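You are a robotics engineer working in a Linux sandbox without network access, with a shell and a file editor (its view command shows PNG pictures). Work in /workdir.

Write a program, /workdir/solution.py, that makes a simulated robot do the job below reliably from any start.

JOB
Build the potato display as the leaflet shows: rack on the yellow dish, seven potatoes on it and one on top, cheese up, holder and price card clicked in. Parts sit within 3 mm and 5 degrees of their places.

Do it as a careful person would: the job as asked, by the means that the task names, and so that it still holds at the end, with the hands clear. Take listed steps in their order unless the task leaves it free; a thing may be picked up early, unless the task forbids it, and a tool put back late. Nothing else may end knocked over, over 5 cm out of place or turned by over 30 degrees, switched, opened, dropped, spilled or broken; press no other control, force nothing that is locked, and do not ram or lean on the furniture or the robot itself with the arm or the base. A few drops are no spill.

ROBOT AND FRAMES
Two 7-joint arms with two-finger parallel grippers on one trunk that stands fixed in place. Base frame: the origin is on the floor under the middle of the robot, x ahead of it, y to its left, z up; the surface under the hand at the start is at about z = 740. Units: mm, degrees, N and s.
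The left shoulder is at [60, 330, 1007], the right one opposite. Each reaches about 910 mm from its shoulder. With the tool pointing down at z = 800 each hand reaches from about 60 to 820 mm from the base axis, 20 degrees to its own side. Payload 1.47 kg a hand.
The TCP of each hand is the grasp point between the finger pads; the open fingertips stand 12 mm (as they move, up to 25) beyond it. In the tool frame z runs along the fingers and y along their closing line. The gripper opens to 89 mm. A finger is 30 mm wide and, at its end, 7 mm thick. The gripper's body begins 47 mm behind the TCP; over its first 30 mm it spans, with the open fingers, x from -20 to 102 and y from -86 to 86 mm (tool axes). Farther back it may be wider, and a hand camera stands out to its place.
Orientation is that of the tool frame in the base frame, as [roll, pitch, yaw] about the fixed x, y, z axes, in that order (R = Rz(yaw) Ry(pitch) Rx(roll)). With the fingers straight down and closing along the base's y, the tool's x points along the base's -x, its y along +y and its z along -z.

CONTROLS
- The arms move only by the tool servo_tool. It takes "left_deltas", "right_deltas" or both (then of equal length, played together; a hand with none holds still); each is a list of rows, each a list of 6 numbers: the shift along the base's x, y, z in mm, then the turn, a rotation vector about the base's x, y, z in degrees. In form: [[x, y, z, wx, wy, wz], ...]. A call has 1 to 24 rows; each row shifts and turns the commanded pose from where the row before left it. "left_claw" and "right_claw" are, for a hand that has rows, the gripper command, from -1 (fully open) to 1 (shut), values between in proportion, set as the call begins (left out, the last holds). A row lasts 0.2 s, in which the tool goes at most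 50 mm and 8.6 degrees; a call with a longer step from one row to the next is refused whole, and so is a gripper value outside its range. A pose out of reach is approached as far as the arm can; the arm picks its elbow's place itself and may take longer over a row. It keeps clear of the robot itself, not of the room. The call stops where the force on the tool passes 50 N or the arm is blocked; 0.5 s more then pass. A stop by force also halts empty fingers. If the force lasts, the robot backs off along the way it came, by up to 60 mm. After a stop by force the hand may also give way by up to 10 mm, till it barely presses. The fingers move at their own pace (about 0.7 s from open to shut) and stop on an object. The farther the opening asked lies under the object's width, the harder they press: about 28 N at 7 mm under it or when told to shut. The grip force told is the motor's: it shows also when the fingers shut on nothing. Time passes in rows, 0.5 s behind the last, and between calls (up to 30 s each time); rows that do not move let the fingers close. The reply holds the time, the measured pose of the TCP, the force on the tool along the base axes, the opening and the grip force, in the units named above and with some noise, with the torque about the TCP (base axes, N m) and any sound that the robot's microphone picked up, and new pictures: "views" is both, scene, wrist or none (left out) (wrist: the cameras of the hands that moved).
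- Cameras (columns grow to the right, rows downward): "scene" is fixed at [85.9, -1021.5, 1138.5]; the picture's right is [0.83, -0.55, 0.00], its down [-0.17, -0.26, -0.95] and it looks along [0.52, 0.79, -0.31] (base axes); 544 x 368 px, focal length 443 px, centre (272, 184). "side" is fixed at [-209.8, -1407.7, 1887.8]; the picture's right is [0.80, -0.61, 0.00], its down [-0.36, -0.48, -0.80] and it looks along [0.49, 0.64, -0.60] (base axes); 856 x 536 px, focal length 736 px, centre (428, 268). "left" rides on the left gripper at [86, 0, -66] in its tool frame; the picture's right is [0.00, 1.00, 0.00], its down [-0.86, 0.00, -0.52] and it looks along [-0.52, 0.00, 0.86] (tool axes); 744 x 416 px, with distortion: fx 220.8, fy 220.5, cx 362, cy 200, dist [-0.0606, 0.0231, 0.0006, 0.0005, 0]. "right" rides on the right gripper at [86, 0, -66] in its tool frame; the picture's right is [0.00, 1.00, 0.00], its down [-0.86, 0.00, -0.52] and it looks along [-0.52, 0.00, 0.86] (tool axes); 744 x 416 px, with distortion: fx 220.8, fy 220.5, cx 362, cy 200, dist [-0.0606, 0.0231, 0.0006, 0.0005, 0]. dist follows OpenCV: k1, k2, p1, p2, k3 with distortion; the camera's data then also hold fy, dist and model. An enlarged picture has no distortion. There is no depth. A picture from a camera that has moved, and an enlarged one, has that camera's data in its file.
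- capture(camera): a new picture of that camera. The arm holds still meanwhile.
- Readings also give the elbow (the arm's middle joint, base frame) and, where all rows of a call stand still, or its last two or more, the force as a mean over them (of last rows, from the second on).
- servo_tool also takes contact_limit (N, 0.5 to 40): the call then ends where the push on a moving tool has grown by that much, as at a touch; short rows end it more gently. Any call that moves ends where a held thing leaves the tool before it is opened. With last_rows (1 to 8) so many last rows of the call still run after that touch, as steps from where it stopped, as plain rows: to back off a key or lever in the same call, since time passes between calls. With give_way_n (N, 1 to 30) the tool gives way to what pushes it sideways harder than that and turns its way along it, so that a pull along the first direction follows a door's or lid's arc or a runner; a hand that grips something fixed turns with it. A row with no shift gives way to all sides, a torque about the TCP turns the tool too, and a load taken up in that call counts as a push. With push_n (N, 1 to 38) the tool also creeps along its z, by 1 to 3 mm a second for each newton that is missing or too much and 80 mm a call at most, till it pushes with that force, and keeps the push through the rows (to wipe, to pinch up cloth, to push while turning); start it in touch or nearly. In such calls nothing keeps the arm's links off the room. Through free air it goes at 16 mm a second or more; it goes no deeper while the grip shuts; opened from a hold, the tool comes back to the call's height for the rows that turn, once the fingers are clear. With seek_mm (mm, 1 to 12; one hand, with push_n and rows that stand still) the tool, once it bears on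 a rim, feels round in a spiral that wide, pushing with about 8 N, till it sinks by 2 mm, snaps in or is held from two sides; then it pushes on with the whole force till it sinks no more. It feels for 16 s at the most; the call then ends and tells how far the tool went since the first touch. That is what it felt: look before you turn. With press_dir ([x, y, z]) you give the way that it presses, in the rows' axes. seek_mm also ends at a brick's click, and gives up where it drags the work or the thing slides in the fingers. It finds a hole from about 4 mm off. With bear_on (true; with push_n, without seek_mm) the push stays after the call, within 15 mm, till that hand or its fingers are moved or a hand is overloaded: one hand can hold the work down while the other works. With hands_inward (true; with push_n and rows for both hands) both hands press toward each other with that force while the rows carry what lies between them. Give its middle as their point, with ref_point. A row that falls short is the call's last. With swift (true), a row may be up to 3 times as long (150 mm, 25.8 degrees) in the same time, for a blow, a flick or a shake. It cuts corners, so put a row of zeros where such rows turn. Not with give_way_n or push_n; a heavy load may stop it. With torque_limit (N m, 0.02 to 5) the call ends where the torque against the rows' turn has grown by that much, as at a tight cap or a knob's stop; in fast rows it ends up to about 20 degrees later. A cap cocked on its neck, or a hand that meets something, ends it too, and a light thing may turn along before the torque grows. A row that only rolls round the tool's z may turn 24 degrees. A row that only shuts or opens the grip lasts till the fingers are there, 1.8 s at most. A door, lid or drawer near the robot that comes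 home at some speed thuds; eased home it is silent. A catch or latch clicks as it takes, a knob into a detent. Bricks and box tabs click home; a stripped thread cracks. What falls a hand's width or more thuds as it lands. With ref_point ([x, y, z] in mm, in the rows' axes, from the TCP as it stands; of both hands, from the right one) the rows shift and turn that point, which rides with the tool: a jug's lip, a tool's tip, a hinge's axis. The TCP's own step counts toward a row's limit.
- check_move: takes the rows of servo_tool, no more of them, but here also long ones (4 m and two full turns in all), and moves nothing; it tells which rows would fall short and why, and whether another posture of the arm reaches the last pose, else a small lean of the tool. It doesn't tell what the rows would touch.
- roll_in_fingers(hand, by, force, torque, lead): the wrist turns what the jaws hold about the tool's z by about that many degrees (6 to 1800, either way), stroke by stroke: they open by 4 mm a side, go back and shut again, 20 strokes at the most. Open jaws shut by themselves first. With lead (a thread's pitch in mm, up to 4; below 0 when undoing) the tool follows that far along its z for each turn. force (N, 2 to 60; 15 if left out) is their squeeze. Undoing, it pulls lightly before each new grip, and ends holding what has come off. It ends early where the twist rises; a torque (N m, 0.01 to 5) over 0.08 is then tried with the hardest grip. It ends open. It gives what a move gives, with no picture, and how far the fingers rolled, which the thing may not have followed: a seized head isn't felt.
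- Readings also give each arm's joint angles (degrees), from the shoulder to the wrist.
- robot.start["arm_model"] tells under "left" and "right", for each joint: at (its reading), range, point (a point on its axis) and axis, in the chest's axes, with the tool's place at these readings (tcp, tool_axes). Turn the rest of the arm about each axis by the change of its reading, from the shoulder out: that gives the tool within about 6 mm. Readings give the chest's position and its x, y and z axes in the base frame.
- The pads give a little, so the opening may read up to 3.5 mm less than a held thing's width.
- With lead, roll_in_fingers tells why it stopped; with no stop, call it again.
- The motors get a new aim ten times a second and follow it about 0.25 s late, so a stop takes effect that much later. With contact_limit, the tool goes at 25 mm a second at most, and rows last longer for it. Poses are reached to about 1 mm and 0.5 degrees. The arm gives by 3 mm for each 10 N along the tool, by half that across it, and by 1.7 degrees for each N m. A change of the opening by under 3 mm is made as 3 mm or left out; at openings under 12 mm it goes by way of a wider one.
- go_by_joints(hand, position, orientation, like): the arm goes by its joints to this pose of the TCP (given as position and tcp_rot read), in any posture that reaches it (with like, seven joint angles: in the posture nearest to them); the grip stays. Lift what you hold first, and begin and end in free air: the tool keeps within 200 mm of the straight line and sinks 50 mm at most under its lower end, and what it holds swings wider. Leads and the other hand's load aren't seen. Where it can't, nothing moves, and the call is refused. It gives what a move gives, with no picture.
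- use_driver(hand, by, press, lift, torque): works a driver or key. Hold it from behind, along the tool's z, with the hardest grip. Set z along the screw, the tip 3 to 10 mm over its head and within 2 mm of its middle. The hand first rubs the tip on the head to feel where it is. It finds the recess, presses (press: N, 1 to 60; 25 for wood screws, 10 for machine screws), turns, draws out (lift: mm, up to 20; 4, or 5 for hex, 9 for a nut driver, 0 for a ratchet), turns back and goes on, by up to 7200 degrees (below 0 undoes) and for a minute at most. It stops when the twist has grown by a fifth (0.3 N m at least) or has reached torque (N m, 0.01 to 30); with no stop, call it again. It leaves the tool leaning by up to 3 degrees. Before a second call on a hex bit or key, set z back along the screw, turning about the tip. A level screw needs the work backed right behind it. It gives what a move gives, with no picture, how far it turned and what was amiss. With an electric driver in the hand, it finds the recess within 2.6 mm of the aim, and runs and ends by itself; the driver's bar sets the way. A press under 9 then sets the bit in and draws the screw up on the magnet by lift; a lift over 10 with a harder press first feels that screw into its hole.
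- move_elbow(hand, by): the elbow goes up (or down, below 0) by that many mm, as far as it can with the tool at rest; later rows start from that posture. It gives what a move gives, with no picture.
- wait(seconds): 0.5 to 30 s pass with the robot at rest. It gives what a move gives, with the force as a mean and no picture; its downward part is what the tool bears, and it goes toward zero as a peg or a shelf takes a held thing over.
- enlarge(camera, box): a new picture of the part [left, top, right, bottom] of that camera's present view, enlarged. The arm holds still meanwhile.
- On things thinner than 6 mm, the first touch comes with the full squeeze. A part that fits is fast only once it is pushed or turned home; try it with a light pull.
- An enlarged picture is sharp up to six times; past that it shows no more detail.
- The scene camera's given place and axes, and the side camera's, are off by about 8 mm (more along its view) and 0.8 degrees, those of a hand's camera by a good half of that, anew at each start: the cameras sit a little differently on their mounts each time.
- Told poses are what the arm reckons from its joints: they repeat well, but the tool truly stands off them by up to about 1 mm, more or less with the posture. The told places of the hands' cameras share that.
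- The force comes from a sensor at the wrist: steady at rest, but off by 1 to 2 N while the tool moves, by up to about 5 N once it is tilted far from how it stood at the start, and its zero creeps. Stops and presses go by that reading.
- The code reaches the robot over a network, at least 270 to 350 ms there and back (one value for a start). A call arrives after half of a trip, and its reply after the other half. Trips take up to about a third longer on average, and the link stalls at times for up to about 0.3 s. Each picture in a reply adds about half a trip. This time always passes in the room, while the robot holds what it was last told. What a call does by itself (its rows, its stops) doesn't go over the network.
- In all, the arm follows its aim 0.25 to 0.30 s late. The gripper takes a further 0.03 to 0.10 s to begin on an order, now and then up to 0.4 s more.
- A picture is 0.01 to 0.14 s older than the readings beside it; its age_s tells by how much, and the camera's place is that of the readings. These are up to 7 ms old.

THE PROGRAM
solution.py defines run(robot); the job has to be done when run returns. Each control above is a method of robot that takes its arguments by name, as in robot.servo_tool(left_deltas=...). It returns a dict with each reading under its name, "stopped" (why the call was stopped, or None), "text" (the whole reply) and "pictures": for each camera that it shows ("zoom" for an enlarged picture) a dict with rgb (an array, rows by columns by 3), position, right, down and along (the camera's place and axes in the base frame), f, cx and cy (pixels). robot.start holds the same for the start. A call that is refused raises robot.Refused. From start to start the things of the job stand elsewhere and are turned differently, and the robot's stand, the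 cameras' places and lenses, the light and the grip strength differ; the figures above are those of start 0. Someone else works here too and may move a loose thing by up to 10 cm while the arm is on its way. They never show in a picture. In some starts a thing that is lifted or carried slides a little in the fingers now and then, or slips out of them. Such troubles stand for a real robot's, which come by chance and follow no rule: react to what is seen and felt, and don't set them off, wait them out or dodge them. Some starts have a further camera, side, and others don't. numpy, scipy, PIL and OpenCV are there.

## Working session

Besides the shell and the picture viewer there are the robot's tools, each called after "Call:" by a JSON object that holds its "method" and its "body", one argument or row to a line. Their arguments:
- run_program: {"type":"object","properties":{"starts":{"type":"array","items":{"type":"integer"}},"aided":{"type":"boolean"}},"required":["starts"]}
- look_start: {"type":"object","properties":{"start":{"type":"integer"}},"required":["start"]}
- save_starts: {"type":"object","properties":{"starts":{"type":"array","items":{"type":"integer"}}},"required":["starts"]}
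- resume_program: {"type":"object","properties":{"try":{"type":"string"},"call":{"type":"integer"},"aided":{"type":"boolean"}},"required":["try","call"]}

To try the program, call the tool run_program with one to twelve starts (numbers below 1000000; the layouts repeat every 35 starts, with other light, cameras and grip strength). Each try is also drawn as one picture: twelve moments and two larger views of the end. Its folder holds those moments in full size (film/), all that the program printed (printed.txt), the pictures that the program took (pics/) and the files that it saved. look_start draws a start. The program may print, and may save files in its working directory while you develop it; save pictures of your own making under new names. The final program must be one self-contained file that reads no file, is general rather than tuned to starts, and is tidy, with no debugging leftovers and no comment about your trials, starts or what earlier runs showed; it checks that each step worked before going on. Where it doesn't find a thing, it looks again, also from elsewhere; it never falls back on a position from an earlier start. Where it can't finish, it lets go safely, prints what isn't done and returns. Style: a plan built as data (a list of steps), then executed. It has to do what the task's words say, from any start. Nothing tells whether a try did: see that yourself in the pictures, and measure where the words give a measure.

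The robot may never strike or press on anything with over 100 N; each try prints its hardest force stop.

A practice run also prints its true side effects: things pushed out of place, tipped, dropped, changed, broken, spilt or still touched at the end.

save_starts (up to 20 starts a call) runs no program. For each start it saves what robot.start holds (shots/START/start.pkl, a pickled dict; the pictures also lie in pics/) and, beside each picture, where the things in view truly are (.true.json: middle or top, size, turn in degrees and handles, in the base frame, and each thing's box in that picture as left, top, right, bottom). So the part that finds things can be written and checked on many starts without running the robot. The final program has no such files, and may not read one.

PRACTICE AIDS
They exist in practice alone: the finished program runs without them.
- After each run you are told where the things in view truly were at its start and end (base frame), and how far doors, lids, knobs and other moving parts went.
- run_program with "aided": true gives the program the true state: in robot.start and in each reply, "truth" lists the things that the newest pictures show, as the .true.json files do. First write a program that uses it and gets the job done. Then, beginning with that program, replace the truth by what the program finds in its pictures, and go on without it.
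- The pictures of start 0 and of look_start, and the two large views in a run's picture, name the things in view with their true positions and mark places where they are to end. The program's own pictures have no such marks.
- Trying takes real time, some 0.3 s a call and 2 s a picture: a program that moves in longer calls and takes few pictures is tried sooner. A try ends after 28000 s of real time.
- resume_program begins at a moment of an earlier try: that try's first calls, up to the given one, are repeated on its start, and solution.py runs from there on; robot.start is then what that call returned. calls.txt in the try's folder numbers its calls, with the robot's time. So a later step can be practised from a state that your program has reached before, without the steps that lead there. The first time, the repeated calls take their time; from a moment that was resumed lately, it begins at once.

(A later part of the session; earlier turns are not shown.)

```bash
cd /workdir/dev; cat p0_head.py p6_job.py p7_plan.py
```

```text
"""Builds the potato display: rack on the dish, seven potatoes and one on top, holder and price card clicked in.

Everything is measured with the hand cameras, by fitting the parts' shapes to enlarged pictures. The right hand builds;
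the left one hands over potatoes that lie too far off and watches the card go in. PLAN, at the end, lists the steps.
Poses are 4 x 4 matrices in the base frame; lengths are in millimetres, angles in degrees.
"""
import collections
import contextlib
import itertools

import cv2
import numpy as np
from numpy.linalg import inv, norm
from scipy.ndimage import gaussian_filter1d
from scipy.optimize import least_squares
from scipy.spatial import cKDTree
from scipy.spatial.transform import Rotation

# The herb specks on a potato's cheese, in the axes that the potato has on the leaflet.
SPECKS = np.array([
    (-29.10, -10.43, 1.13), (-26.98, 4.61, -0.56), (-26.58, 1.42, -0.73), (-25.06, 10.02, -0.39),
    (-23.79, -14.21, -0.33), (-22.75, 10.89, -1.10), (-19.91, 16.21, 0.17), (-19.79, -10.53, -1.53),
    (-17.23, 1.25, -0.74), (-15.44, -18.29, -0.93), (-14.97, 5.33, -0.46), (-12.78, 13.59, -1.05),
    (-11.20, -21.28, 0.15), (-11.20, 17.04, 0.01), (-10.70, 3.22, -0.03), (-6.97, 11.25, -0.71),
    (-6.20, 7.87, 0.52), (-5.82, -12.51, -0.35), (-5.22, 12.42, -0.90), (-4.94, -7.53, 0.06),
    (-4.85, 10.79, -0.65), (-2.39, 18.46, -0.55), (-0.99, 16.00, -1.09), (-0.22, 13.31, -0.98),
    (3.14, -12.67, 0.07), (5.49, 18.26, -0.58), (6.74, -20.35, 0.75), (8.40, -6.05, 0.48),
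    (10.96, 1.68, 0.94), (11.10, -1.01, 0.80), (11.66, -9.02, 0.01), (13.59, 11.51, -0.50),
    (15.22, -5.07, 0.64), (15.99, 2.47, 0.85), (18.25, 7.62, 0.10), (18.57, -6.66, 0.48),
    (20.98, -9.88, 1.74), (23.60, -6.00, 1.64), (27.82, 0.50, 1.50),
])

POTATO_GRIP, POTATO_HALF, POTATO_Z = (-0.7, -1.6, -5), (33.5, 26.5), 785

# Where the leaflet puts each potato's cheese, in the rack's axes (y toward the holder's socket).
PLACES = {
    'back right': (48, 70, 40.5), 'back left': (-48, 70, 40.5),
    'right': (77, 0, 40.5), 'middle': (0, 0, 40.5), 'left': (-77, 0, 40.5),
    'front right': (48, -70, 40.5), 'front left': (-48, -70, 40.5),
    'top': (0, 0, 80.5),
}

# The parts' shapes in their own axes (a box is its lowest and highest corner), and their heights on the table.
TABLE_MIDDLE, TABLE_HALF, TABLE_Z = (600, -200), (420, 660), 740
DISH_HALF, SQUARENESS, RIM_Z = 135, 3.2, 811
RACK_HALF, PITCH, RACK_Z = 117.5, 235 / 19, 760
SOCKET = np.array([0, 108, 24])
BLOCK, BLOCK_Z = ((-115, -22, -28), (115, 22, 0)), 768
BAR = (-48.5, -4.5, 115), (48.5, 4.5, 131)
BAR_FRONT = (-48.5, -4.5, 115), (48.5, -1, 131)
STEM = (-6, -1.5, 0), (6, 1.5, 115)
CARD = (-45, -1, 0), (45, 1, 70)

# The arms: shoulders, the wrist joint's offset beside and behind the TCP, and how far that joint goes from the shoulder.
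SHOULDERS = {'left': (60, 330, 1007), 'right': (60, -330, 1007)}
WRIST = (76, 247)
REACH, EASY_REACH = 630, 555
LEVEL_POSTURE = (-103, 21, 0, 126, 48, 115, 113)
OPEN, HOOK_REACH = 88.7, 112
CAMERA_CORNERS = [(102, -25, -47), (102, 25, -47)]

# Balls (x, y, z, radius) that cover the hand and what it has to keep clear of.
HAND_BALLS = [(0, 55, -55, 32), (0, -55, -55, 32), (0, 0, -70, 40), (86, 0, -66, 25), (-35, 0, -115, 32),
              (0, 0, -150, 42), (0, 0, -200, 42), (0, 0, -260, 45)]
RACK_BALLS = [(117, 0, 15, 22), (-117, 0, 15, 22), (0, 108, 15, 12)]
SIGN_BALLS = [(x, 108, z, 8) for x in (-45, 0, 45) for z in (120, 155, 185)]
BLOCK_BALLS = [(x, 0, -22, 25) for x in range(-100, 101, 25)] + [(x, 0, 33, 18) for x in (28, 58, 88)]

# Where the cameras look from: over the table (with the hand's tilt), for the tray, and from the tray's middle.
VIEWPOINTS = [((600, -380, 1220), 26), ((680, -400, 1200), 15), ((580, -540, 1160), 10), ((620, -200, 1200), 20)]
LOOKOUTS = [(540, 150, 1130), (600, 60, 1100), (480, 260, 1130)]
TRAY_VIEWS = [(-45, 0, 430), (-170, -90, 400), (-130, 90, 400)]

# Facing, tilt, distance and sidestep of the views of one potato that calibrate a camera.
CALIBRATION_VIEWS = [(-80, 0, 150, 0), (0, 20, 190, 90), (0, 20, 280, 0), (0, 20, 190, -90), (80, 0, 150, 0)]

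# Spots that are searched for room: for a potato (from the tray's middle), the holder, and a hand at the table's edge.
FREE_SPOTS = [*itertools.product((-88, -44, 0), (-75, -37, 0, 37)),
              *itertools.product((-215, -265), (-60, -20, -100, 20, -140, 60))]
OPEN_GROUND = list(itertools.product(range(400, 601, 40), (-590, -540, -640)))
FREE_EDGE, EDGE_VIEW = (230, -635), (300, -635, 1020)

AXES = ('x', 'y', 'z', 'roll', 'pitch', 'yaw')
FLAT, UPRIGHT = ('x', 'y', 'yaw'), ('x', 'z', 'pitch')
ATTEMPTS = 6


# ---------------------------------------------------------------- the job

class Job:
    """What is known of the table, and for each step of the plan a way to do it and a way to check it."""

    def __init__(self, robot):
        self.left, self.right = Hand(robot, 'left'), Hand(robot, 'right')
        self.height = 935
        self.dish = self.rack = self.rack_in_dish = self.block = self.holder = self.found = None
        self.dish_home = self.block_home = self.table_edge = None
        self.tray, self.rack_trim = None, np.zeros(2)
        self.calibrated, self.begun, self.filled = set(), set(), set()
        self.clutter, self.missed, self.fallen = [], [], {}
        self.attempt = 0

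    def close_enough(self, pose, place, shift, angle):
        """Whether a part sits on its place; the bounds widen a little with each attempt."""
        slack = 1 + 0.2 * min(self.attempt, 4)
        return pose is not None and apart(pose, place) < shift * slack and angle_between(pose, place) < angle * slack

    def park(self, hand):
        if apart(hand.aim, PARKING[hand.name]) > 5:
            hand.travel(PARKING[hand.name], self.height, width=None if hand.holds else OPEN)
        if hand.twist > 35 and not hand.holds:
            with contextlib.suppress(hand.robot.Refused):
                hand.swing(hand.pose)

    def make_ready(self, hand):
        """Gets the other hand out of the way, and this arm out of a twisted posture."""
        self.park(self.left if hand is self.right else self.right)
        if hand.twist > 70 and not hand.holds:
            self.park(hand)

    # ---- looking for things

    def look_from(self, pose):
        """Brings the right hand to a viewpoint, no lower than clears the display."""
        self.make_ready(self.right)
        self.right.travel(self.right.aloft(pose, self.height), self.height)

    def candidates(self, known, spot, farthest, nearest=330):
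        """Where a thing was last seen, and then where wide pictures from several viewpoints suggest that it is."""
        def in_bounds(x, y):
            return x > nearest and y < self.tray[1, 3] and norm((x, y) - self.right.shoulder[:2]) < farthest

        if known is not None:
            yield known
        for eye, tilt in VIEWPOINTS:
            self.look_from(self.right.eye_at(eye, 0, tilt))
            poses = [pose for pose in spot(self.right.picture()) if in_bounds(*pose[:2, 3])]
            yield from [pose for k, pose in enumerate(poses) if all(apart(pose, other) > 30 for other in poses[:k])][:2]

    def overhead(self, pose, height, half):
        self.look_from(self.right.eye_over(pose[:3, 3], height))
        return self.right.close_up(pose[:3, 3], half)

    def find_dish(self):
        """Measures the dish from above and returns the picture."""
        for guess in self.candidates(self.dish, spot_dish, 790):
            for _ in range(3):
                view = self.overhead(guess, 310, 165)
                dish = see_dish(view, guess)
                if dish is None:
                    break
                if apart(dish, guess) < 12:
                    self.dish = dish
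                    return view
                guess = dish
        raise Trouble('the dish is not to be seen')

    def find_rack_on_dish(self):
        """The rack as it lies on the dish, or None."""
        view, rack = self.find_dish(), None
        if self.rack_in_dish is not None:
            rack = see_rack(view, nearby(self.dish @ self.rack_in_dish, x=(4, 2), y=(4, 2)), count_cells=False)
        if rack is None:
            rack = see_rack(view, nearby(self.dish @ RACK_SEAT, x=(12, 2), y=(12, 2), yaw=(6, 1.5)))
        if rack is None or rack[2, 3] < RIM_Z - 15:
            return None
        self.rack, self.rack_in_dish = rack, inv(self.dish) @ rack
        return rack

    def confirm_rack(self, view, free=AXES, model=RACK):
        """Measures the rack again in a picture; it must not have moved."""
        rack = see_rack(view, nearby(self.rack, x=(4, 2), y=(4, 2)), free, False, model)
        need(rack is not None and apart(rack, self.rack) < 3 and angle_between(rack, self.rack) < 2.5,
             'the rack is not where it was')
        self.rack = rack

    def find_loose_rack(self):
        """The rack on the table or, if it has been taken up before, askew on the dish."""
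        for height in (RACK_Z, RIM_Z + 4) if 'rack' in self.begun else (RACK_Z,):
            for guess in self.candidates(None, lambda view: spot_rack(view, height), 790):
                rack = see_lying_rack(self.overhead(guess, 330, 185), guess)
                if rack is not None:
                    self.table_edge = self.table_edge or rack[1, 3] - 140
                    return rack
        raise Trouble('the rack is not to be seen')

    def find_block(self):
        """Measures the block from above and returns the picture."""
        for guess in self.candidates(self.block, spot_block, 990):
            self.look_from(self.right.eye_at(apply(guess, (0, -120, 360)), 0, 30))
            view = self.right.close_up(shifted(guess, z=35)[:3, 3], 135)
            block = see_block(view, guess)
            if block is not None:
                self.block = block
                return view
        raise Trouble('the block is not to be seen')

    def potato_near(self, hand, guess, radius=30):
        return see_potato(hand.close_up(guess[:3, 3], radius + 20), any_way_up(guess), radius)[0]

    def near_leaflet(self, points):
        """Whether any of the points comes near the leaflet that leans behind the tray."""
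        return (points[:, 0] - self.tray[0, 3] - 0.35 * (points[:, 2] - 827)).max() > 180

    def fallen_potato(self, hand, blob):
        """The ways that a yellow thing may lie: on its side if its cheese shows from any side, else face down."""
        for facing in hand.bearing(blob) + np.array([150, 90, 30, -30, -90, -150]):
            poses = [hand.eye_on(blob[:3, 3], 270, facing, tilt) for tilt in (-8, 0, 10, 20)]
            poses = [pose for pose in poses
                     if hand.stretch(pose) < REACH and not self.near_leaflet(apply(pose, CAMERA_CORNERS))]
            if poses:
                hand.travel(poses[0], poses[0][2, 3])
                guesses = (tipped(blob, tilt, facing + np.arange(-45, 46, 15)) for tilt in (74, 90, 50))
                potato = see_potato(hand.close_up(blob[:3, 3] - (0, 0, 15), 50), guesses, 25)[0]
                if potato is not None:
                    return [potato]
        hand.travel(hand.eye_over(blob[:3, 3], 230), self.height)
        return see_face_down(hand.close_up(blob[:3, 3] - (0, 0, 28), 60), blob)

    def misses(self, pose):
        """How often the fingers have failed to take a potato there."""
        return sum(apart(pose, other) < 25 for other in self.missed)

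    def neighbours(self, hand, blob, blobs):
        """What lies round a yellow thing; those close by are measured, or else taken to fill a circle."""
        others = []
        for other in (other for other in blobs if other is not blob):
            seen = self.potato_near(hand, other) if apart(other, blob) < 80 else other
            others += [seen] if seen is not None and tilt_of(seen) < 15 else [other, other @ level(0, 0, 0, 90)]
        return others

    def spare_among(self, hand, blobs):
        """The potatoes among yellow things, the easy ones first, each with what lies round it."""
        def bother(blob):
            crowding = sum(apart(other, blob) < 80 for other in blobs)
            return self.misses(blob), crowding, norm(blob[:3, 3] - self.right.shoulder)

        doubtful = []
        for blob in sorted(blobs, key=bother):
            potato = self.potato_near(hand, blob)
            if potato is None or not stands(potato):
                doubtful.append(blob)
            elif potato[2, 3] < blob[2, 3] + 45:
                yield potato, self.neighbours(hand, blob, blobs)
        for blob in doubtful:
            hand = min(self.left, self.right, key=lambda hand: hand.stretch(blob @ tool((0, 0, 0), 0)))
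            self.make_ready(hand)
            ways = self.fallen_potato(hand, blob)
            others = self.neighbours(hand, blob, blobs) if ways else []
            yield from ((potato, others) for potato in ways)

    def yellow_things(self, hand, eye, tilt):
        """What may be potatoes beside the dish, as seen from one viewpoint."""
        self.make_ready(hand)
        hand.travel(hand.eye_at(eye, 0, tilt), self.height, width=OPEN)
        return [blob for blob in spot_potatoes(hand.picture(), POTATO_Z)
                if norm(blob[:2, 3] - eye[:2]) < 380 and not self.behind_dish(blob, eye)
                and (self.block is None or apart(blob, self.block) > 135)]

    def behind_dish(self, blob, eye):
        """Whether the line of sight to a yellow thing meets the dish or what lies on it."""
        if self.dish is None:
            return False
        part = (RIM_Z + 45 - blob[2, 3]) / (eye[2] - blob[2, 3])
        return beyond_rim(self.dish, line(blob[:3, 3], blob[:3, 3] + part * (eye - blob[:3, 3]), 4)).min() < 5

    def tray_known(self):
        return self.tray is not None

    def look_for_tray(self):
        blobs = self.yellow_things(self.left, LOOKOUTS[self.attempt % len(LOOKOUTS)], 31)
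        self.tray = need(find_tray([blob for blob in blobs if 300 < blob[0, 3] < 790]), 'the potatoes are not to be seen')

    def loose_potatoes(self):
        """Potatoes beside the dish, from one viewpoint after another."""
        def in_bounds(blob):
            x, y = blob[:2, 3] - self.tray[:2, 3]
            return -345 < x < 170 and -560 < y < 220

        views = [(self.left, apply(self.tray, eye), 18) for eye in TRAY_VIEWS]
        views += [(self.right, *view) for view in VIEWPOINTS]
        for count, (hand, eye, tilt) in enumerate(views):
            blobs = list(filter(in_bounds, self.yellow_things(hand, eye, tilt)))
            self.clutter = blobs + (self.clutter if count else [])
            yield from self.spare_among(hand, blobs)

    def stray_potatoes(self):
        """Potatoes on the rack that fill no place, beginning with one that has just missed its own."""
        seated = [self.place(other) for other in self.filled]
        if self.found is not None:
            yield self.found, seated
        blobs = [blob for blob in spot_potatoes(self.find_dish(), self.place('middle')[2, 3])
< truncated lines 293-739 >
...and.pose @ hand.load, seat) < 0.6 and angle_between(hand.pose, hover) < 0.8
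            hand.settle(hover)
            if lined_up:
                break
        return seat

    def card_sits(self):
        if 'card' not in self.begun or self.right.holds:
            return False
        view = self.watch_sign()
        bar = self.bar_in(view, BAR_FRONT)
        seat = bar @ CARD_SEAT
        card = see_card_at_bar(view, bar, nearby(seat, x=(4, 2), z=(12, 2)), (18, 71))
        return self.close_enough(card, seat, 2.5, 3) and card[2, 3] < seat[2, 3] + 2

    def take_card(self, card):
        """Lifts the card out of its slot, after a last look at the block."""
        hand = self.right
        grip = card_grip(card, self.card_tilt(card)[0])
        hand.travel(shifted(grip, z=35), self.height, width=24)
        view = hand.picture()
        edges = block_model(view, self.block)
        look = view, edges[edges[:, 0] < 0], woodiness
        block = see_outline([look], nearby(self.block, x=(9, 3), y=(9, 3)), FLAT, gap=3, least=0.3)
        need(block is not None and apart(block, self.block) < 8, 'the block is not where it was')
        hand.settle(shifted(grip, z=25))
        need(hand.push(grip, 5, 4), 'the fingers met the card on their way down')
        hand.take(card, 0.8, 3.5, 'card')
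        hand.go(shifted(hand.aim, z=45), step=8)

    def set_card(self):
        """Takes the card from the block, or from where it has fallen, and clicks it into the holder."""
        hand = self.right
        if not hand.holds:
            standing = see_standing_card(self.find_block(), self.block)
            if (standing is None or tilt_of(standing) > 1) and self.find_fallen('card'):
                self.pick_up_card()
            else:
                self.take_card(need(standing, 'the card is not to be seen'))
        above = shifted(self.holder @ CARD_SEAT, z=30)
        if apart(hand.aim @ hand.load, above) > 60:
            besides = [hand.carrying_to(above @ level(130, -back, 0)) for back in range(0, 121, 30)]
            beside = hand.easiest(besides, REACH - 10)
            hand.rise(beside[2, 3], step=25)
            hand.go(beside, step=30)
        hand.go(hand.carrying_to(above), step=20)
        self.click_in(self.line_up_card, BAR[1][2] - CARD_SEAT[2, 3], 10, 'card')
        self.height = 1045
        hand.let_go(30)
        hand.go(shifted(hand.aim, *self.holder[:3, :3] @ (50, -5, 40)), step=15)
        hand.let_go(OPEN)

    # ---- a holder or card that has fallen

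    def find_fallen(self, name):
        """Whether the holder or the card is found lying on the table; the search begins where it was last left."""
        def spot(view):
            poses = spot_holder(view) if name == 'holder' else spot_cards(view, self.block)
            return [pose for pose in poses
                    if beyond_rim(self.dish, pose[:3, 3]) > 0 and pose[1, 3] > self.right_bound() - 160]

        see = see_lying_holder if name == 'holder' else see_lying_card
        for guess in self.candidates(self.fallen.get(name), spot, 920, 215):
            self.fallen[name] = see(self.overhead(guess, 330, 110), guess, self.block)
            if self.fallen[name] is not None:
                self.block_home = self.block if self.block_home is None else self.block_home
                return True
        return False

    def room_on_table(self, pose):
        """How much room the right hand has with its fingertips down on the table; below zero where it cannot go."""
        hand, fingers = self.right, apply(pose, list(itertools.product((-15, 15), (-24, 0, 24), (25, 10))))
        balls = np.r_[self.display(), placed(self.block, BLOCK_BALLS)]
        return min(beyond_block(self.block, fingers).min(), hand.clearance(pose, balls),
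                   REACH + 8 - hand.stretch(shifted(pose, z=20)), 160 - hand.wrist_turn(pose))

    def take_lying_holder(self, grip):
        """Lowers the open fingers astride the holder till they touch, and shuts them just above that."""
        hand = self.right
        hand.travel(hand.under(grip, grip[2, 3] + 40), self.height, width=32)
        hand.settle(hand.aim)
        need(not hand.push(shifted(grip, z=-6), 3, 3), 'the fingers do not find the table')
        hand.settle(shifted(hand.pose, z=0.8))
        lying = upright(self.fallen['holder'], TABLE_Z + 4 + hand.pose[2, 3] - grip[2, 3])
        hand.take(lying @ HOLDER_LYING, 8, 19, 'holder')

    def pick_up_holder(self):
        """Takes a fallen holder by its neck; one that cannot be taken so is first laid where it can."""
        def room_at(lying):
            parts = apply(lying, [(-49, 0, 0), (49, 0, 0), (0, -123, 0)])
            grips = neck_grip(lying), hand.carrying_to(lying @ HOLDER_LYING)
            room = min(beyond_block(self.block, parts).min() - 10, beyond_rim(self.dish, parts).min() - 10,
                       parts[:, 1].min() - self.right_bound() + 40, *map(self.room_on_table, grips))
            strain = sum(0.05 * hand.wrist_turn(grip) + 0.1 * max(0, 380 - hand.stretch(grip)) for grip in grips)
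            return min(room, 20) - strain

        hand = self.right
        for _ in range(4):
            need(self.find_fallen('holder'), 'the holder is not to be seen')
            lying = self.fallen['holder']
            if tilt_of(lying) < 5 and lying[2, 3] < TABLE_Z + 12 and self.room_on_table(neck_grip(lying)) > 5:
                self.take_lying_holder(neck_grip(lying))
                hand.source = self.block @ HOLDER_STAND
                return
            grips = [grip for grip in lying_grips(lying) if self.room_on_table(grip) > -10]
            need(len(grips) > 0, 'the holder has fallen out of reach')
            grips.sort(key=lambda grip: -min(self.room_on_table(grip), 8))
            self.take_lying_holder(grips[self.attempt % len(grips)])
            goal = max((level(x, y, TABLE_Z + 5, yaw) for x, y in OPEN_GROUND for yaw in range(-240, 1, 20)), key=room_at)
            hand.travel(shifted(hand.carrying_to(goal @ HOLDER_LYING), z=30), 900, step=25)
            hand.push(shifted(hand.aim, z=-35), 3, 3)
            self.fallen['holder'] = goal
            hand.let_go(32)
            hand.withdraw(self.height)
        raise Trouble('the holder does not come to lie where it can be taken')

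    def drag(self, spots, way, spin=0):
        """Presses two fingertips on the first spot within reach and drags what lies there, turning it if it can."""
        def feasible(stroke):
            return max(map(hand.stretch, stroke)) < REACH + 8 and self.room_along(stroke) > 5

        hand = self.right
        facing = hand.bearing(level(*spots[0]))
        manners = ((0, spin), (0, 0), (20, 0), (35, 0), (50, 0))
        strokes = ((fingertips_on(spot, facing + aside - twirl / 2, tilt),
                    fingertips_on(spot + way, facing + aside + twirl / 2, tilt))
                   for spot in spots for tilt, twirl in manners for aside in (0, -30, 30, -60, 60))
        start, end = need(next(filter(feasible, strokes), None), 'what is to be dragged lies out of reach')
        hand.travel(hand.under(start, start[2, 3] + 25), self.height, width=20)
        need(not hand.push(shifted(start, z=-10), 3, 3), 'the fingers find nothing to drag')
        end[2, 3] = hand.aim[2, 3]
        hand.follow(hand.path(end, 5, 4, (0, 0, 0)), push_n=8, press_dir=[0, 0, -1], contact_limit=20)
        hand.aim = hand.pose
        hand.withdraw(self.height)

    def drag_card(self, card, stop, spin):
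        """Drags the card toward a stop; it follows most of the way and part of the turn."""
        def bother(spot):
            return 0.002 * spot @ way - min(beyond_block(self.block, spot), 50)

        way = (stop - card[:3, 3]) * (1, 1, 0)
        way *= min(1.1, 110 / norm(way))
        spots = [spot for radius in (16, 28) for spot in sorted(apply(card, ring((0, 0, 1), radius)), key=bother)]
        self.drag(spots, way, np.clip(spin / 0.6, -90, 90))
        self.fallen['card'] = shifted(card, *0.8 * way)

    def free_card(self, card):
        """Drags the block from under a card that leans on it."""
        along, uphill = apply(inv(self.block), card[:3, 3])[0], -card[:3, 2] * (1, 1, 0) / norm(card[:2, 2])
        spots = [(x, 0, 0) for x in sorted(range(-100, 101, 10), key=abs) if abs(x - along) > 80]
        self.drag(apply(self.block, spots), 28 * uphill)
        self.block = shifted(self.block, *25 * uphill)
        self.find_block()

    def pinch_card(self, card, tilt, edge):
        """Takes a card that juts over the table's front edge by its faces, with a level hand."""
        hand, card = self.right, upright(card, TABLE_Z + 2) @ CARD_LYING
        grip = card_grip(card, tilt)
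        foremost = apply(inv(edge) @ grip, [(15, 0, 25), (-15, 0, 25)])[:, 0].max()
        grip = shifted(grip, *edge[:3, 0] * min(0, -3 - foremost))
        upper, lower = edge @ tool((100, 0, 260), -90), grip @ level(0, 0, -30)
        hand.travel(upper, self.height, width=24)
        posture = list(hand.read('joint angles'))
        try:
            hand.swing(shifted(lower, z=200), LEVEL_POSTURE)
            hand.go(lower, step=15)
            hand.settle(lower)
            need(hand.push(grip, 4, 4), 'the fingers met something on their way to the card')
            hand.take(card, 0.8, 3.5, 'card')
            hand.source = self.block @ CARD_STAND
        finally:
            hand.withdraw(TABLE_Z + 200)
            hand.swing(upper, posture)

    def pick_up_card(self):
        """Drags a fallen card to the table's front edge, turning it on the way, and takes it there."""
        def room_at(points):
            return np.min([beyond_block(self.block, points) - 62, beyond_rim(self.dish, points) - 100,
                           points[:, 1] - rightmost, 865 - norm(points[:, :2] - hand.shoulder[:2], axis=1)], 0)

        hand, tilt = self.right, min(self.card_tilts(self.rack), default=55)
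        hand.travel(hand.eye_at(EDGE_VIEW, 0, 0), self.height, width=OPEN)
        edge = need(see_table_edge(hand.picture()), 'the table\'s edge is not to be seen')
        rightmost = min(edge[1, 3], self.right_bound()) - 20
        for _ in range(25):
            card = self.fallen['card']
            x, y, _ = apply(inv(edge), card[:3, 3])
            spin = wrap(yaw_of(edge) + 120 - tilt - yaw_of(card))
            if tilt_of(card) > 10 and beyond_block(self.block, card[:3, 3]) < 55:
                self.free_card(card)
            elif x > 160 or abs(y) > 20 or abs(spin) > (15 if x < 60 else 8):
                lane, corners = apply(edge, (210 if x < 140 else 100, 0, 0)), apply(self.block, ROUND_BLOCK)
                self.drag_card(card, plan_route(upright(card, TABLE_Z)[:3, 3], lane, corners, room_at), spin)
            elif x > 14:
                self.drag_card(card, apply(edge, (max(10, x / 4), 0, 0)), spin)
            else:
                return self.pinch_card(card, tilt, edge)
            need(self.find_fallen('card'), 'the card is not to be seen')
        raise Trouble('the card does not come to the table\'s edge')

    # ---- ending a step

    def hands_clear(self):
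        return all(not hand.holds and apart(hand.aim, PARKING[hand.name]) < 5 for hand in (self.left, self.right))

    def clear_hands(self):
        self.recover()
        self.park(self.left)
        self.park(self.right)

    def put_back(self, hand):
        """Sets what a hand holds down where it was taken; what is fast stays where it is."""
        if not hand.is_fast():
            source = hand.carrying_to(hand.source)
            hand.travel(hand.under(source, source[2, 3] + 40), self.height)
            hand.push(shifted(source, z=-1), 3, 5)
            need(hand.pose[2, 3] < source[2, 3] + 5, 'something is in the way')
        hand.let_go(hand.load_width + 14)

    def recover(self, for_good=False):
        """Puts what is held back and raises both hands; for good, what cannot be put back is set down where it is."""
        for hand in (self.left, self.right):
            hand.pause()
            hand.aim = hand.pose
            if hand.holds:
                with contextlib.suppress(Trouble):
                    self.put_back(hand)
            if hand.holds and for_good:
                hand.push(shifted(hand.aim, z=TABLE_Z + 25 - hand.aim[2, 3]), 5, 3)
                hand.let_go(hand.load_width + 14)
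            if not hand.holds and (hand.load is not None or hand.read('width') < 10):
                hand.let_go(hand.read('width') + 20)
            hand.withdraw(self.height)
            if not hand.holds:
                hand.let_go(OPEN)


# ---------------------------------------------------------------- the plan

Step = collections.namedtuple('Step', 'name check action details tidying', defaults=((), False))

LOWER_PLACES = [name for name in PLACES if name != 'top']
PLAN = [
    Step('potatoes found', Job.tray_known, Job.look_for_tray),
    *(Step(f'{name} camera calibrated', Job.camera_known, Job.calibrate, (name,)) for name in ('left', 'right')),
    Step('dish within reach', Job.dish_in_reach, Job.draw_dish),
    Step('rack on the dish', Job.rack_sits, Job.set_rack),
    Step('block within reach', Job.block_in_reach, Job.draw_block),
    *(Step(f'{name} potato on the rack', Job.potato_sits, Job.set_potato, (name,)) for name in LOWER_PLACES),
    *(Step(f'{name} potato still in place', Job.potato_sits, Job.set_potato, (name,)) for name in LOWER_PLACES[:-1]),
    Step('potato on top', Job.potato_sits, Job.set_potato, ('top',)),
    Step('block still within reach', Job.block_in_reach, Job.draw_block),
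    Step('holder clicked in', Job.holder_sits, Job.set_holder),
    Step('price card clicked in', Job.card_sits, Job.set_card),
    Step('block back in its place', Job.block_back, Job.return_block, tidying=True),
    Step('dish back in its place', Job.dish_back, Job.return_dish, tidying=True),
    Step('hands clear', Job.hands_clear, Job.clear_hands, tidying=True),
]


def carry_out(job, step, troubles):
    """Acts and checks until a step has worked or its attempts are spent."""
    for attempt in range(ATTEMPTS + 1):
        job.attempt = max(0, attempt - 1)
        try:
            if step.check(job, *step.details):
                return True
            if attempt < ATTEMPTS:
                step.action(job, *step.details)
        except troubles as trouble:
            print(f'{step.name}: {trouble}')
            with contextlib.suppress(*troubles):
                job.recover()
    with contextlib.suppress(*troubles):
        job.recover(for_good=True)
    return False


def run(robot):
    job, troubles, undone = Job(robot), (Trouble, robot.Refused, ValueError, cv2.error), []
    for step in PLAN:
        if (undone and not step.tidying) or not carry_out(job, step, troubles):
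            undone.append(step.name)
    print('Not done: ' + '; '.join(undone) if undone else 'The potato display is built.')
```

```bash
cd /workdir/dev; sed -n 200,440p p6_job.py
```

```text
            yield from self.spare_among(hand, blobs)

    def stray_potatoes(self):
        """Potatoes on the rack that fill no place, beginning with one that has just missed its own."""
        seated = [self.place(other) for other in self.filled]
        if self.found is not None:
            yield self.found, seated
        blobs = [blob for blob in spot_potatoes(self.find_dish(), self.place('middle')[2, 3])
                 if beyond_rim(self.dish, blob[:3, 3]) < 0 and all(apart(blob, place) > 30 for place in seated)]
        for potato, others in self.spare_among(self.right, blobs):
            yield potato, others + seated

    # ---- the cameras

    def camera_known(self, name):
        return name in self.calibrated

    def calibrate(self, name):
        """Finds how a hand's camera sits on its mount by looking at one potato from five sides."""
        level_ones = (potato for potato, _ in self.loose_potatoes() if tilt_of(potato) < 10)
        potato = need(next(level_ones, None), 'no potato is to be seen')
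        hand = self.left if name == 'left' else self.right
        self.make_ready(hand)
        potato, sightings = upright(potato, POTATO_Z), []
        for facing, tilt, distance, side in CALIBRATION_VIEWS:
            pose = hand.eye_on(potato[:3, 3], distance, hand.bearing(potato) / 2 + facing, tilt) @ level(0, side, 0)
            if hand.stretch(pose) < REACH:
                hand.travel(pose, 900 if sightings else self.height)
                view = hand.close_up(potato[:3, 3], 55)
                seen, points, pixels = see_potato(view, [any_way_round(potato)], 35)
                if seen is not None:
                    potato = upright(seen, POTATO_Z)
                    sightings.append((view, points, pixels))
        need(len(sightings) >= 4, 'the potato was not seen from enough sides')
        mount, _, misfit = solve_mount(sightings, potato)
        need(misfit < 0.3, 'the pictures of the potato disagree')
        hand.mount = mount
        self.calibrated.add(name)

    # ---- the dish and the rack

    def card_tilts(self, rack):
        """The tilts of the hand with which it can bring the card to the holder of a rack."""
        seat = shifted(card_seat(rack), z=22)
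        return [tilt for tilt in (25, 35, 45, 55) if self.right.stretch(card_grip(seat, tilt)) <= REACH + 3]

    def within_reach(self, dish):
        """Whether the right hand reaches every place of the display with the dish at a pose."""
        rack = dish @ RACK_SEAT
        hovers = [rack @ tool((x, y, z + 40), 0) for x, y, z in PLACES.values()]
        return bool(self.card_tilts(rack)) and all(self.right.stretch(hover) <= REACH + 8 for hover in hovers)

    def dish_in_reach(self):
        self.find_dish()
        return self.within_reach(self.dish)

    def draw_dish(self):
        """Hooks two fingertips into the dish and draws it toward the robot."""
        hand, dish = self.right, self.dish
        self.dish_home = dish if self.dish_home is None else self.dish_home
        ways = (way for way in range(0, 200, 2) if self.within_reach(dish @ level(0, 3 - way, 0)))
        way = need(next(ways, None), 'the dish is too far off')
        hook = dish @ tool((0, -90, -14), 90)
        hand.travel(shifted(hook, z=45), self.height, width=50)
        need(hand.push(hook, 5, 8), 'the fingers met the dish on their way in')
        need(hand.push(dish @ tool((0, -HOOK_REACH - way, -14), 90), 5, 25), 'the dish sticks')
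        self.dish = dish @ level(0, -way, 0)
        hand.go(self.dish @ tool((0, -90, -14), 90), step=10)
        hand.rise(self.height, width=OPEN)

    def rack_sits(self):
        self.found = self.find_rack_on_dish() if 'rack' in self.begun else None
        return self.close_enough(self.found, self.dish @ RACK_SEAT, 1.0, 1.0) and self.found[2, 3] < self.dish[2, 3] + 6.5

    def choose_tab(self, rack, seat):
        """The tab and the side to hold the rack by, so that the arm is at ease at both ends of the way."""
        def strain(choice):
            grips = [shifted(tab_grip(pose, *choice), z=40) for pose in (rack, seat)]
            return sum(max(0, self.right.stretch(grip) - 600) * 3 + 0.05 * self.right.stretch(grip)
                       + max(0, self.right.wrist_turn(grip) - 130) for grip in grips)

        return sorted(itertools.product((1, -1), (1, -1)), key=strain)[self.attempt // 3 % 2]

    def set_rack(self):
        """Sets the rack on the dish; after a near miss the aim is trimmed by most of that miss."""
        hand, seat, self.rack_in_dish = self.right, self.dish @ RACK_SEAT, None
        if self.found is not None and apart(self.found, seat) < 3:
            self.rack_trim += 0.8 * (seat - self.found)[:2, 3]
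        seat = shifted(seat, *self.rack_trim)
        if not hand.holds:
            rack = self.find_loose_rack() if self.found is None else self.found
            grip = tab_grip(rack, *self.choose_tab(rack, seat))
            hand.travel(shifted(grip, z=40), self.height, width=30)
            again = see_rack(hand.picture(), nearby(rack, x=(4, 2), y=(4, 2)), FLAT, count_cells=False)
            need(again is not None and apart(again, rack) < 3, 'the rack is not where it was')
            need(hand.push(grip, 5, 8), 'the fingers met the rack on their way down')
            hand.take(rack, 0.8, 3.5, 'rack')
            self.begun.add('rack')
        centre = hand.load[:3, 3]
        near = apart(hand.source, seat) < 30 and angle_between(hand.source, seat) < 10
        height = hand.carrying_to(seat)[2, 3] + 32 if near else self.height
        hand.rise(height, step=20)
        hand.go(hand.under(hand.carrying_to(seat), height), step=30, spin=7, pivot=centre)
        hand.go(shifted(hand.carrying_to(seat), z=32), step=15, pivot=centre)
        for rise in (12, 3):
            view = hand.picture()
            need(dish_still_at(view, self.dish) or self.attempt > 2, 'the dish is not where it was')
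            hand.seen_holding(see_rack(view, hand.slid((6, 1.5), (10, 1.25)), count_cells=False), 'rack')
            hand.settle(shifted(hand.carrying_to(seat), z=rise))
        hand.push(shifted(hand.carrying_to(seat), z=-1.5), 1, 6)
        hand.let_go(14)
        hand.rise(self.height, step=20)
        hand.let_go(OPEN)

    # ---- the potatoes

    def place(self, name):
        return upright(self.rack) @ level(*PLACES[name])

    def potato_sits(self, name):
        self.found = None
        self.filled.discard(name)
        if name in self.begun and not self.right.holds:
            need(self.find_rack_on_dish(), 'the rack is not seen on the dish')
            potato = self.potato_near(self.right, self.place(name))
            if potato is not None and (name != 'top' or potato[2, 3] > self.place(name)[2, 3] - 15):
                self.found = potato
        if self.close_enough(self.found, self.place(name), 1.5, 2.5):
            self.filled.add(name)
        return name in self.filled

    def room_for(self, hand, pose, width, others):
        """Whether a hand reaches a pose from above and keeps clear of potatoes, dish, leaflet and pouches there."""
        plumb, half, beside_dish = tool(pose[:3, 3], facing_of(pose)), width / 2, pose[2, 3] < RIM_Z
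        fingers = apply(plumb, [(x, side * (half + out), 0) for x in (-15, 0, 15) for side in (-1, 1) for out in (0, 9)])
        knuckles = apply(plumb, [(x, side * (half + 25), 0) for x in (-15, 15) for side in (-1, 1)])
        camera = apply(pose, CAMERA_CORNERS)
        balls = ([(*apply(other, (0, 0, -20)), 32) for other in others + list(map(self.place, self.filled))]
                 + [(*point, 0) for point in apply(self.dish, DISH[::4, :3])])
        hemmed_in = beside_dish and (beyond_rim(self.dish, np.r_[knuckles, camera]).min() < 2 or self.near_leaflet(camera)
                                     or camera[:, 1].max() > self.tray[1, 3] + 215)
        return (hand.stretch(shifted(pose, z=45)) < REACH + (-15 if beside_dish else 10) and hand.wrist_turn(pose) < 160
                and clear_of(others, fingers) and hand.clearance(pose, np.array(balls)) > -12 and not hemmed_in)

    def take_potato(self, potato, grip):
        """Looks at a potato once more from just above it, and takes it."""
        hand, hold = grip.hand, tool((0, 0, 0), grip.spin, grip.tilt)
        self.make_ready(hand)
        hand.travel(shifted(stance(potato) @ hold, z=55), self.height, width=grip.width)
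        if stands(potato) or (grip.spin == 0 and tilt_of(potato) < 120):
            seen = see_potato(hand.close_up(potato[:3, 3], 42), [leaning(potato)], 22)[0]
            need(seen is not None and apart(seen, potato) < 10, 'the potato is not where it was')
            potato = seen
        hand.settle(shifted(stance(potato) @ hold, z=25 if stands(potato) else 45))
        need(hand.push(stance(potato) @ hold, 5, 6), 'the fingers met something on their way down')
        hand.take(potato, 47, grip.width - 7, 'potato')

    def free_spot(self, hand, potato, held_at, others):
        """A tool pose that sets a potato down, as upright as may be, where there is room and the right hand reaches."""
        def release(spot, facing):
            poses = (tool(spot, facing, tilt) for tilt in range(-10, 46 if tilt_of(potato) < 120 else 61, 5))
            return min(poses, key=lambda pose: tilt_of(pose @ load))

        load, facings = inv(held_at) @ potato, [0, 30, -30, 60, -60, 90, -90]
        if stands(potato):
            facings = facing_of(held_at) - wrap(yaw_of(potato), 180) + np.array([0, 180, 90, -90])
        others = others + [blob for blob in self.clutter if apart(blob, potato) > 30]
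        spots = [spot for spot in apply(self.tray, [(x, y, POTATO_GRIP[2]) for x, y in FREE_SPOTS])
                 if all(norm(spot[:2] - other[:2, 3]) > 82 for other in others) and beyond_rim(self.dish, spot) > 75
                 and self.right.stretch(tool(spot + (0, 0, 45), 0)) < REACH - 20]
        poses = (release(spot, facing) for spot in spots for facing in facings)
        return next((pose for pose in poses if self.room_for(hand, pose, 80, others)), None)

    def move_aside(self, hand, others):
        """Sets the potato in a hand down on a free spot."""
        pose = need(self.free_spot(hand, hand.source, hand.pose, others), 'there is no free spot')
        short = hand.source[2, 3] < RIM_Z and apart(pose, hand.aim) < 260 and stands(hand.source)
        hand.travel(shifted(pose, z=55), 860 if short else self.height - 20, step=30)
        hand.push(shifted(pose, z=-16), 5, 3)
        need(hand.holds, 'the potato has left the fingers')
        if hand.pose[2, 3] > pose[2, 3] + 10:
            return self.move_aside(hand, others + [level(*pose[:3, 3])])
        hand.let_go(hand.load_width + 12)
        hand.go(shifted(hand.aim, z=45), step=15)

    def goes_straight_on(self, potato, grip):
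        """Whether a grip holds a potato so that it can be set on the rack."""
        return grip.hand is self.right and grip.spin % 180 == 0 and grip.tilt == 0 and tilt_of(potato) < 15

    def grips_for(self, potato, others):
        """The grips that there is room for and that lead on, less those that have failed twice."""
        def serves(grip):
            pose = stance(potato) @ tool((0, 0, 0), grip.spin, grip.tilt)
            return self.room_for(grip.hand, pose, grip.width, others) and (
                self.goes_straight_on(potato, grip) or self.free_spot(grip.hand, potato, pose, others) is not None)

        return itertools.islice(filter(serves, potato_grips(potato, self.left, self.right)), self.misses(potato) // 2, None)

    def fetch_potato(self, name):
        """Takes a potato across its width in the right hand; one that cannot be taken so is first moved aside."""
        for _ in range(10):
            strays = self.stray_potatoes() if name in self.begun else []
            choices = ((potato, others, grip) for potato, others in itertools.chain(strays, self.loose_potatoes())
                       for grip in self.grips_for(potato, others))
            potato, others, grip = need(next(choices, None), 'no potato is to be had')
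            self.found = None
            self.missed.append(potato)
            self.take_potato(potato, grip)
            self.missed.pop()
            if self.goes_straight_on(potato, grip):
                return
            self.move_aside(grip.hand, others)
        raise Trouble('no potato comes to lie where the right hand can take it')

    def set_potato(self, name):
        """Carries a potato over its place, measures it and the rack there, and sets it down."""
        hand = self.right
        if not hand.holds:
            self.fetch_potato(name)
        self.begun.add(name)
        hand.travel(shifted(hand.carrying_to(self.place(name)), z=45), self.height - 20, step=30)
        need(hand.holds, 'the potato has left the fingers')
        self.confirm_rack(hand.picture())
        expected = hand.pose @ hand.load
        hand.seen_holding(see_potato(hand.close_up(expected[:3, 3], 38), [leaning(expected)], 14)[0], 'potato')
        need(hand.push(shifted(hand.carrying_to(self.place(name)), z=10), 5, 4), 'something lies in the potato\'s way')
        hand.settle(shifted(hand.carrying_to(self.place(name)), z=4))
        hand.push(shifted(hand.carrying_to(self.place(name)), z=-1.5), 1.5, 3)
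        hand.let_go(62)
        hand.go(shifted(hand.aim, z=45), step=15)

    # ---- the block

    def card_tilt(self, card):
        """The tilt that serves best for taking a card and setting it in, and how far taking it stretches the arm."""
        tilts = self.card_tilts(self.rack) or [55]
        return min((self.right.stretch(shifted(card_grip(card, tilt), z=50)), tilt) for tilt in tilts)[::-1]

    def handy(self, block, margin=0):
        """Whether the right hand reaches holder and card with the block at a pose."""
        holder = shifted(stem_grip(block @ HOLDER_STAND, 30), z=50)
```

```bash
cd /workdir/dev; sed -n 440,680p p6_job.py
```

```text
        holder = shifted(stem_grip(block @ HOLDER_STAND, 30), z=50)
        return max(self.card_tilt(block @ CARD_STAND)[1], self.right.stretch(holder)) <= REACH - margin

    def block_in_reach(self):
        self.found = self.find_block()
        return self.handy(self.block, 0 if self.block_home is None else -4)

    def take_holder(self, holder, tilt):
        """Takes the standing holder by its stem, after a last look at it."""
        hand = self.right
        grip = stem_grip(holder, tilt)
        hand.travel(holder @ level(0, -32, 12) @ inv(holder) @ grip, self.height, width=44)
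        guesses = nearby(holder, x=(9, 1.5), y=(9, 1.5))
        view = hand.picture()
        seen = see_outline([(view, holder_model(view, holder, 26), lightness)], guesses, FLAT, least=0.4)
        need(seen is not None and apart(seen, holder) < 6, 'the holder is not where it was')
        need(hand.push(grip, 5, 8), 'the fingers met something on their way to the holder')
        hand.take(holder, 9, 14, 'holder')

    def leave_holder(self):
        """Lets go of the stem and backs out from under the bar."""
        hand = self.right
        away = upright(hand.aim @ hand.load)[:3, :3] @ (0, -28, 14)
        hand.let_go(36)
        hand.go(shifted(hand.aim, *away), step=10)
        hand.rise(self.height, step=25)
        hand.let_go(OPEN)

    def display(self):
        """Balls that cover what stands up from the rack."""
        potatoes = [(x, y, z - 18, 32) for x, y, z in map(PLACES.get, self.filled)]
        return placed(self.rack, RACK_BALLS + potatoes + (SIGN_BALLS if 'holder' in self.begun else []))

    def room_along(self, stroke):
        """How far the right hand stays from the display along some poses, and above the first and the last."""
        display = self.display()
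        above = [shifted(pose, z=rise) for pose in (stroke[0], stroke[-1]) for rise in range(40, 241, 40)]
        return min(self.right.clearance(pose, display) for pose in [*stroke, *above])

    def right_bound(self):
        """How far to the right the table is known to go, by where the rack and the block have lain."""
        return min(self.table_edge, apply(self.block, BLOCK_ENDS)[:, 1].min())

    def block_goal(self, grip):
        """Where to draw the block to; if it can be, to where the sign will leave room for shoving it back."""
        hand, display, edge, sign = self.right, self.display(), self.right_bound(), placed(self.rack, SIGN_BALLS)

        def room_at(pose):
            return min(beyond_rim(self.dish, apply(pose, BLOCK_AND_HAND[:, :3])).min(),
                       apply(pose, BLOCK_ENDS)[:, 1].min() - edge + 40,
                       hand.clearance(pose @ level(0, -28, 0) @ grip, display) + 15)

        def serves(pose, margin, room):
            return self.handy(pose, margin) and hand.clearance(shove_on_block(hand, pose, pose)[0], sign) > room

        goals = (plan_draw(self.block, lambda pose: serves(pose, margin, room), room_at)
                 for margin, room in ((24, 20), (24, -np.inf), (10, -np.inf)))
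        return need(next((goal for goal in goals if goal is not None), None), 'there is no room to draw the block')

    def draw_block(self):
        """Draws the block nearer by the holder's stem, in two pulls where the first needs a flat hand."""
        hand, block = self.right, self.block
        grip = inv(block) @ hand.easiest([stem_grip(block @ HOLDER_STAND, tilt) for tilt in (30, 45, 60)], REACH - 10)
        way = arc(block, self.block_goal(grip), 8)
        if tilt_of(grip) < 145:
            near = [hand.stretch(stem_grip(pose @ HOLDER_STAND, 30)) < 590 for pose in way] + [True]
            way = way[:near.index(True) + 1]
        holder = need(see_standing_holder(self.found, block), 'the holder is not seen in the block')
        self.take_holder(holder, 180 - tilt_of(grip))
        self.block_home = block if self.block_home is None else self.block_home
        grip = inv(block) @ hand.aim
        moved = hand.follow([pose @ grip for pose in way], contact_limit=15)
        self.block = upright(hand.aim @ inv(grip), BLOCK_Z)
        self.leave_holder()
        need(moved, 'the block sticks')

    def shove(self, way, width):
        """Pushes a thing with two fingertips that bear on its near side."""
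        hand = self.right
        hand.travel(shifted(way[0], z=45), self.height, width=width)
        need(hand.push(way[0], 5, 6), 'the fingers met something on their way down')
        hand.follow(way[1:], contact_limit=30)
        hand.go(shifted(hand.aim, *turn('z', facing_of(hand.aim)) @ (-15, 0, 10)), step=10)
        hand.rise(self.height, width=OPEN)

    def block_back(self):
        if self.block_home is None:
            return True
        self.find_block()
        return (apart(self.block, self.block_home) < 35 + 2 * self.attempt
                and angle_between(self.block, self.block_home) < 20)

    def return_block(self):
        """Shoves the block as near to its home as lets the hand stay clear of the display, or else drags it."""
        def cost(home):
            crowding = max(0, 45 - self.room_along(shove_on_block(self.right, self.block, home)))
            return apart(home, self.block_home) + angle_between(home, self.block_home) + 4 * crowding

        home = min(nearby(self.block_home, x=(18, 18), y=(18, 18), yaw=(12, 6)), key=cost)
        aside, ahead, _ = apply(inv(self.block), home[:3, 3])
        way = shove_on_block(self.right, self.block, home)
        if ahead > abs(aside) / 2 and self.room_along(way) > 5:
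            self.shove(way, OPEN)
        else:
            spin = wrap(yaw_of(self.block_home) - yaw_of(self.block))
            levers = sorted(range(-60, 61, 10), key=lambda x: abs(spin - DRAG_TURN * x * ahead) + abs(x) / 50)
            self.drag(apply(self.block, [(x, 0, 0) for x in levers]), (home - self.block)[:3, 3], spin)
        self.block = home

    def dish_back(self):
        return self.dish_home is None or (self.find_dish() and apart(self.dish, self.dish_home) < 35)

    def return_dish(self):
        self.shove(plan_shove(self.right, self.dish, self.dish_home, (0, -DISH_HALF - 16, -6), (30,)), 60)
        self.dish = self.dish_home

    # ---- the holder and the card

    def click_in(self, line_up, depth, force, name):
        """Lines what is held up over its mouth by the cameras and pushes it home, till it snaps or withstands a pull."""
        hand = self.right
        hand.heard_snap = False
        for attempt in range(4):
            goal = hand.carrying_to(line_up(depth))
            if hand.push(shifted(goal, z=-5), 1.5, force) and not hand.heard_snap and hand.read('contact_force')[2] < 3:
                hand.push(shifted(goal, z=-14), 1.5, force)
            if attempt > 0 and not hand.heard_snap and hand.pose[2, 3] > goal[2, 3] + 4 and hand.holds:
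                hand.send([[0] * 6] * 2, push_n=force, seek_mm=4, press_dir=[0, 0, -1])
                hand.aim = hand.pose
            if hand.heard_snap or (hand.pose[2, 3] < goal[2, 3] + 4 and hand.is_fast()):
                self.begun.add(name)
                return
            need(hand.holds, f'the {name} has left the fingers')
            hand.go(shifted(hand.aim, z=goal[2, 3] + depth + 9 - hand.aim[2, 3]), step=5)
        raise Trouble(f'the {name} does not click in')

    def holder_seat(self):
        return upright(self.rack) @ HOLDER_SEAT

    def holder_sits(self):
        if 'holder' not in self.begun or self.right.holds:
            return False
        need(self.find_rack_on_dish(), 'the rack is not seen on the dish')
        seat = self.holder_seat()
        for height in (170, 240):
            self.holder = see_set_holder(self.overhead(seat @ level(0, 0, 125), height, 60), seat)
            if self.holder is not None:
                break
        return self.close_enough(self.holder, seat, 4, 4) and self.holder[2, 3] < seat[2, 3] + 3

    def line_up_holder(self, depth):
        """Measures the holder in the fingers where its grey tip shows against a potato, and brings it over the socket."""
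        hand = self.right
        for _ in range(3):
            hand.go(hand.carrying_to(self.place('back right') @ level(0, 6, 18)), step=15)
            expected = hand.pose @ hand.load
            wide, close = hand.picture(), hand.close_up(expected[:3, 3], 30)
            looks = [(wide, bar_model(wide, expected), blackness), (close, tip_model(close, expected), greyness)]
            hand.seen_holding(see_outline(looks, hand.slid((6, 1.5), (10, 1)), AXES, least=0.4), 'holder')
            hand.go(shifted(hand.carrying_to(self.holder_seat()), z=58), step=15)
            hand.settle(shifted(hand.carrying_to(self.holder_seat()), z=depth + 6))
            wide, expected = hand.picture(), hand.pose @ hand.load
            self.confirm_rack(wide, FLAT, RACK_REAR)
            look = wide, bar_model(wide, expected), blackness
            again = see_outline([look], hand.slid((6, 1.5), (0, 1)), ('y', 'z'), least=0.4)
            if again is not None and norm(again[:3, 3] - expected[:3, 3]) < 1.3:
                break
            hand.go(shifted(hand.aim, z=28), step=15)
        return self.holder_seat()

    def set_holder(self):
        """Takes the holder from the block, or from where it has fallen, and clicks it into the rack."""
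        hand = self.right
        if not hand.holds:
            need(self.find_rack_on_dish(), 'the rack is not seen on the dish')
            standing = see_standing_holder(self.find_block(), self.block)
            if standing is None:
                self.pick_up_holder()
            else:
                self.take_holder(standing, 30)
            hand.go(shifted(hand.aim, z=35), step=8)
        over = hand.carrying_to(self.place('back right'))
        hand.travel(shifted(over, z=25), over[2, 3] + 44, step=30)
        self.click_in(self.line_up_holder, SOCKET[2], 16, 'holder')
        self.height = 990
        self.leave_holder()

    def watch_sign(self):
        """A picture of the holder's bar and the card from the left hand."""
        bar = apply(self.holder, (0, 0, 150))
        toward = self.left.bearing(self.holder) + 12
        eyes = [self.left.eye_at(bar - turn('z', toward) @ (back, 0, -130), toward + 188, -15)
                for back in range(280, 540, 20)]
        pose = self.left.easiest(eyes, REACH - 30)
        if apart(self.left.aim, pose) > 10:
            self.left.travel(pose, self.height)
        return self.left.close_up(bar, 75)

    def bar_in(self, view, box):
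        """The holder as the left hand sees it."""
        look = view, holder_model(view, self.holder, 95, box), lightness
        return need(see_outline([look], nearby(self.holder, x=(6, 1.5), z=(6, 1.5)), UPRIGHT, least=0.4),
                    'the holder is not where it was')

    def line_up_card(self, depth):
        """Measures the card against the bar in one picture, so that what the left arm is off drops out."""
        hand, seat = self.right, self.holder @ CARD_SEAT
        for _ in range(4):
            hand.pause()
            view = self.watch_sign()
            bar = self.bar_in(view, BAR)
            card = see_card_at_bar(view, bar, hand.slid((10, 2), (12, 1.5)), (0, 55))
            hand.seen_holding(None if card is None else self.holder @ inv(bar) @ card, 'card')
            hover = shifted(hand.carrying_to(seat), z=depth + 15)
            lined_up = apart(hand.pose @ hand.load, seat) < 0.6 and angle_between(hand.pose, hover) < 0.8
            hand.settle(hover)
            if lined_up:
                break
        return seat

    def card_sits(self):
        if 'card' not in self.begun or self.right.holds:
            return False
        view = self.watch_sign()
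        bar = self.bar_in(view, BAR_FRONT)
        seat = bar @ CARD_SEAT
        card = see_card_at_bar(view, bar, nearby(seat, x=(4, 2), z=(12, 2)), (18, 71))
        return self.close_enough(card, seat, 2.5, 3) and card[2, 3] < seat[2, 3] + 2

    def take_card(self, card):
        """Lifts the card out of its slot, after a last look at the block."""
        hand = self.right
        grip = card_grip(card, self.card_tilt(card)[0])
        hand.travel(shifted(grip, z=35), self.height, width=24)
        view = hand.picture()
        edges = block_model(view, self.block)
        look = view, edges[edges[:, 0] < 0], woodiness
        block = see_outline([look], nearby(self.block, x=(9, 3), y=(9, 3)), FLAT, gap=3, least=0.3)
        need(block is not None and apart(block, self.block) < 8, 'the block is not where it was')
        hand.settle(shifted(grip, z=25))
        need(hand.push(grip, 5, 4), 'the fingers met the card on their way down')
```

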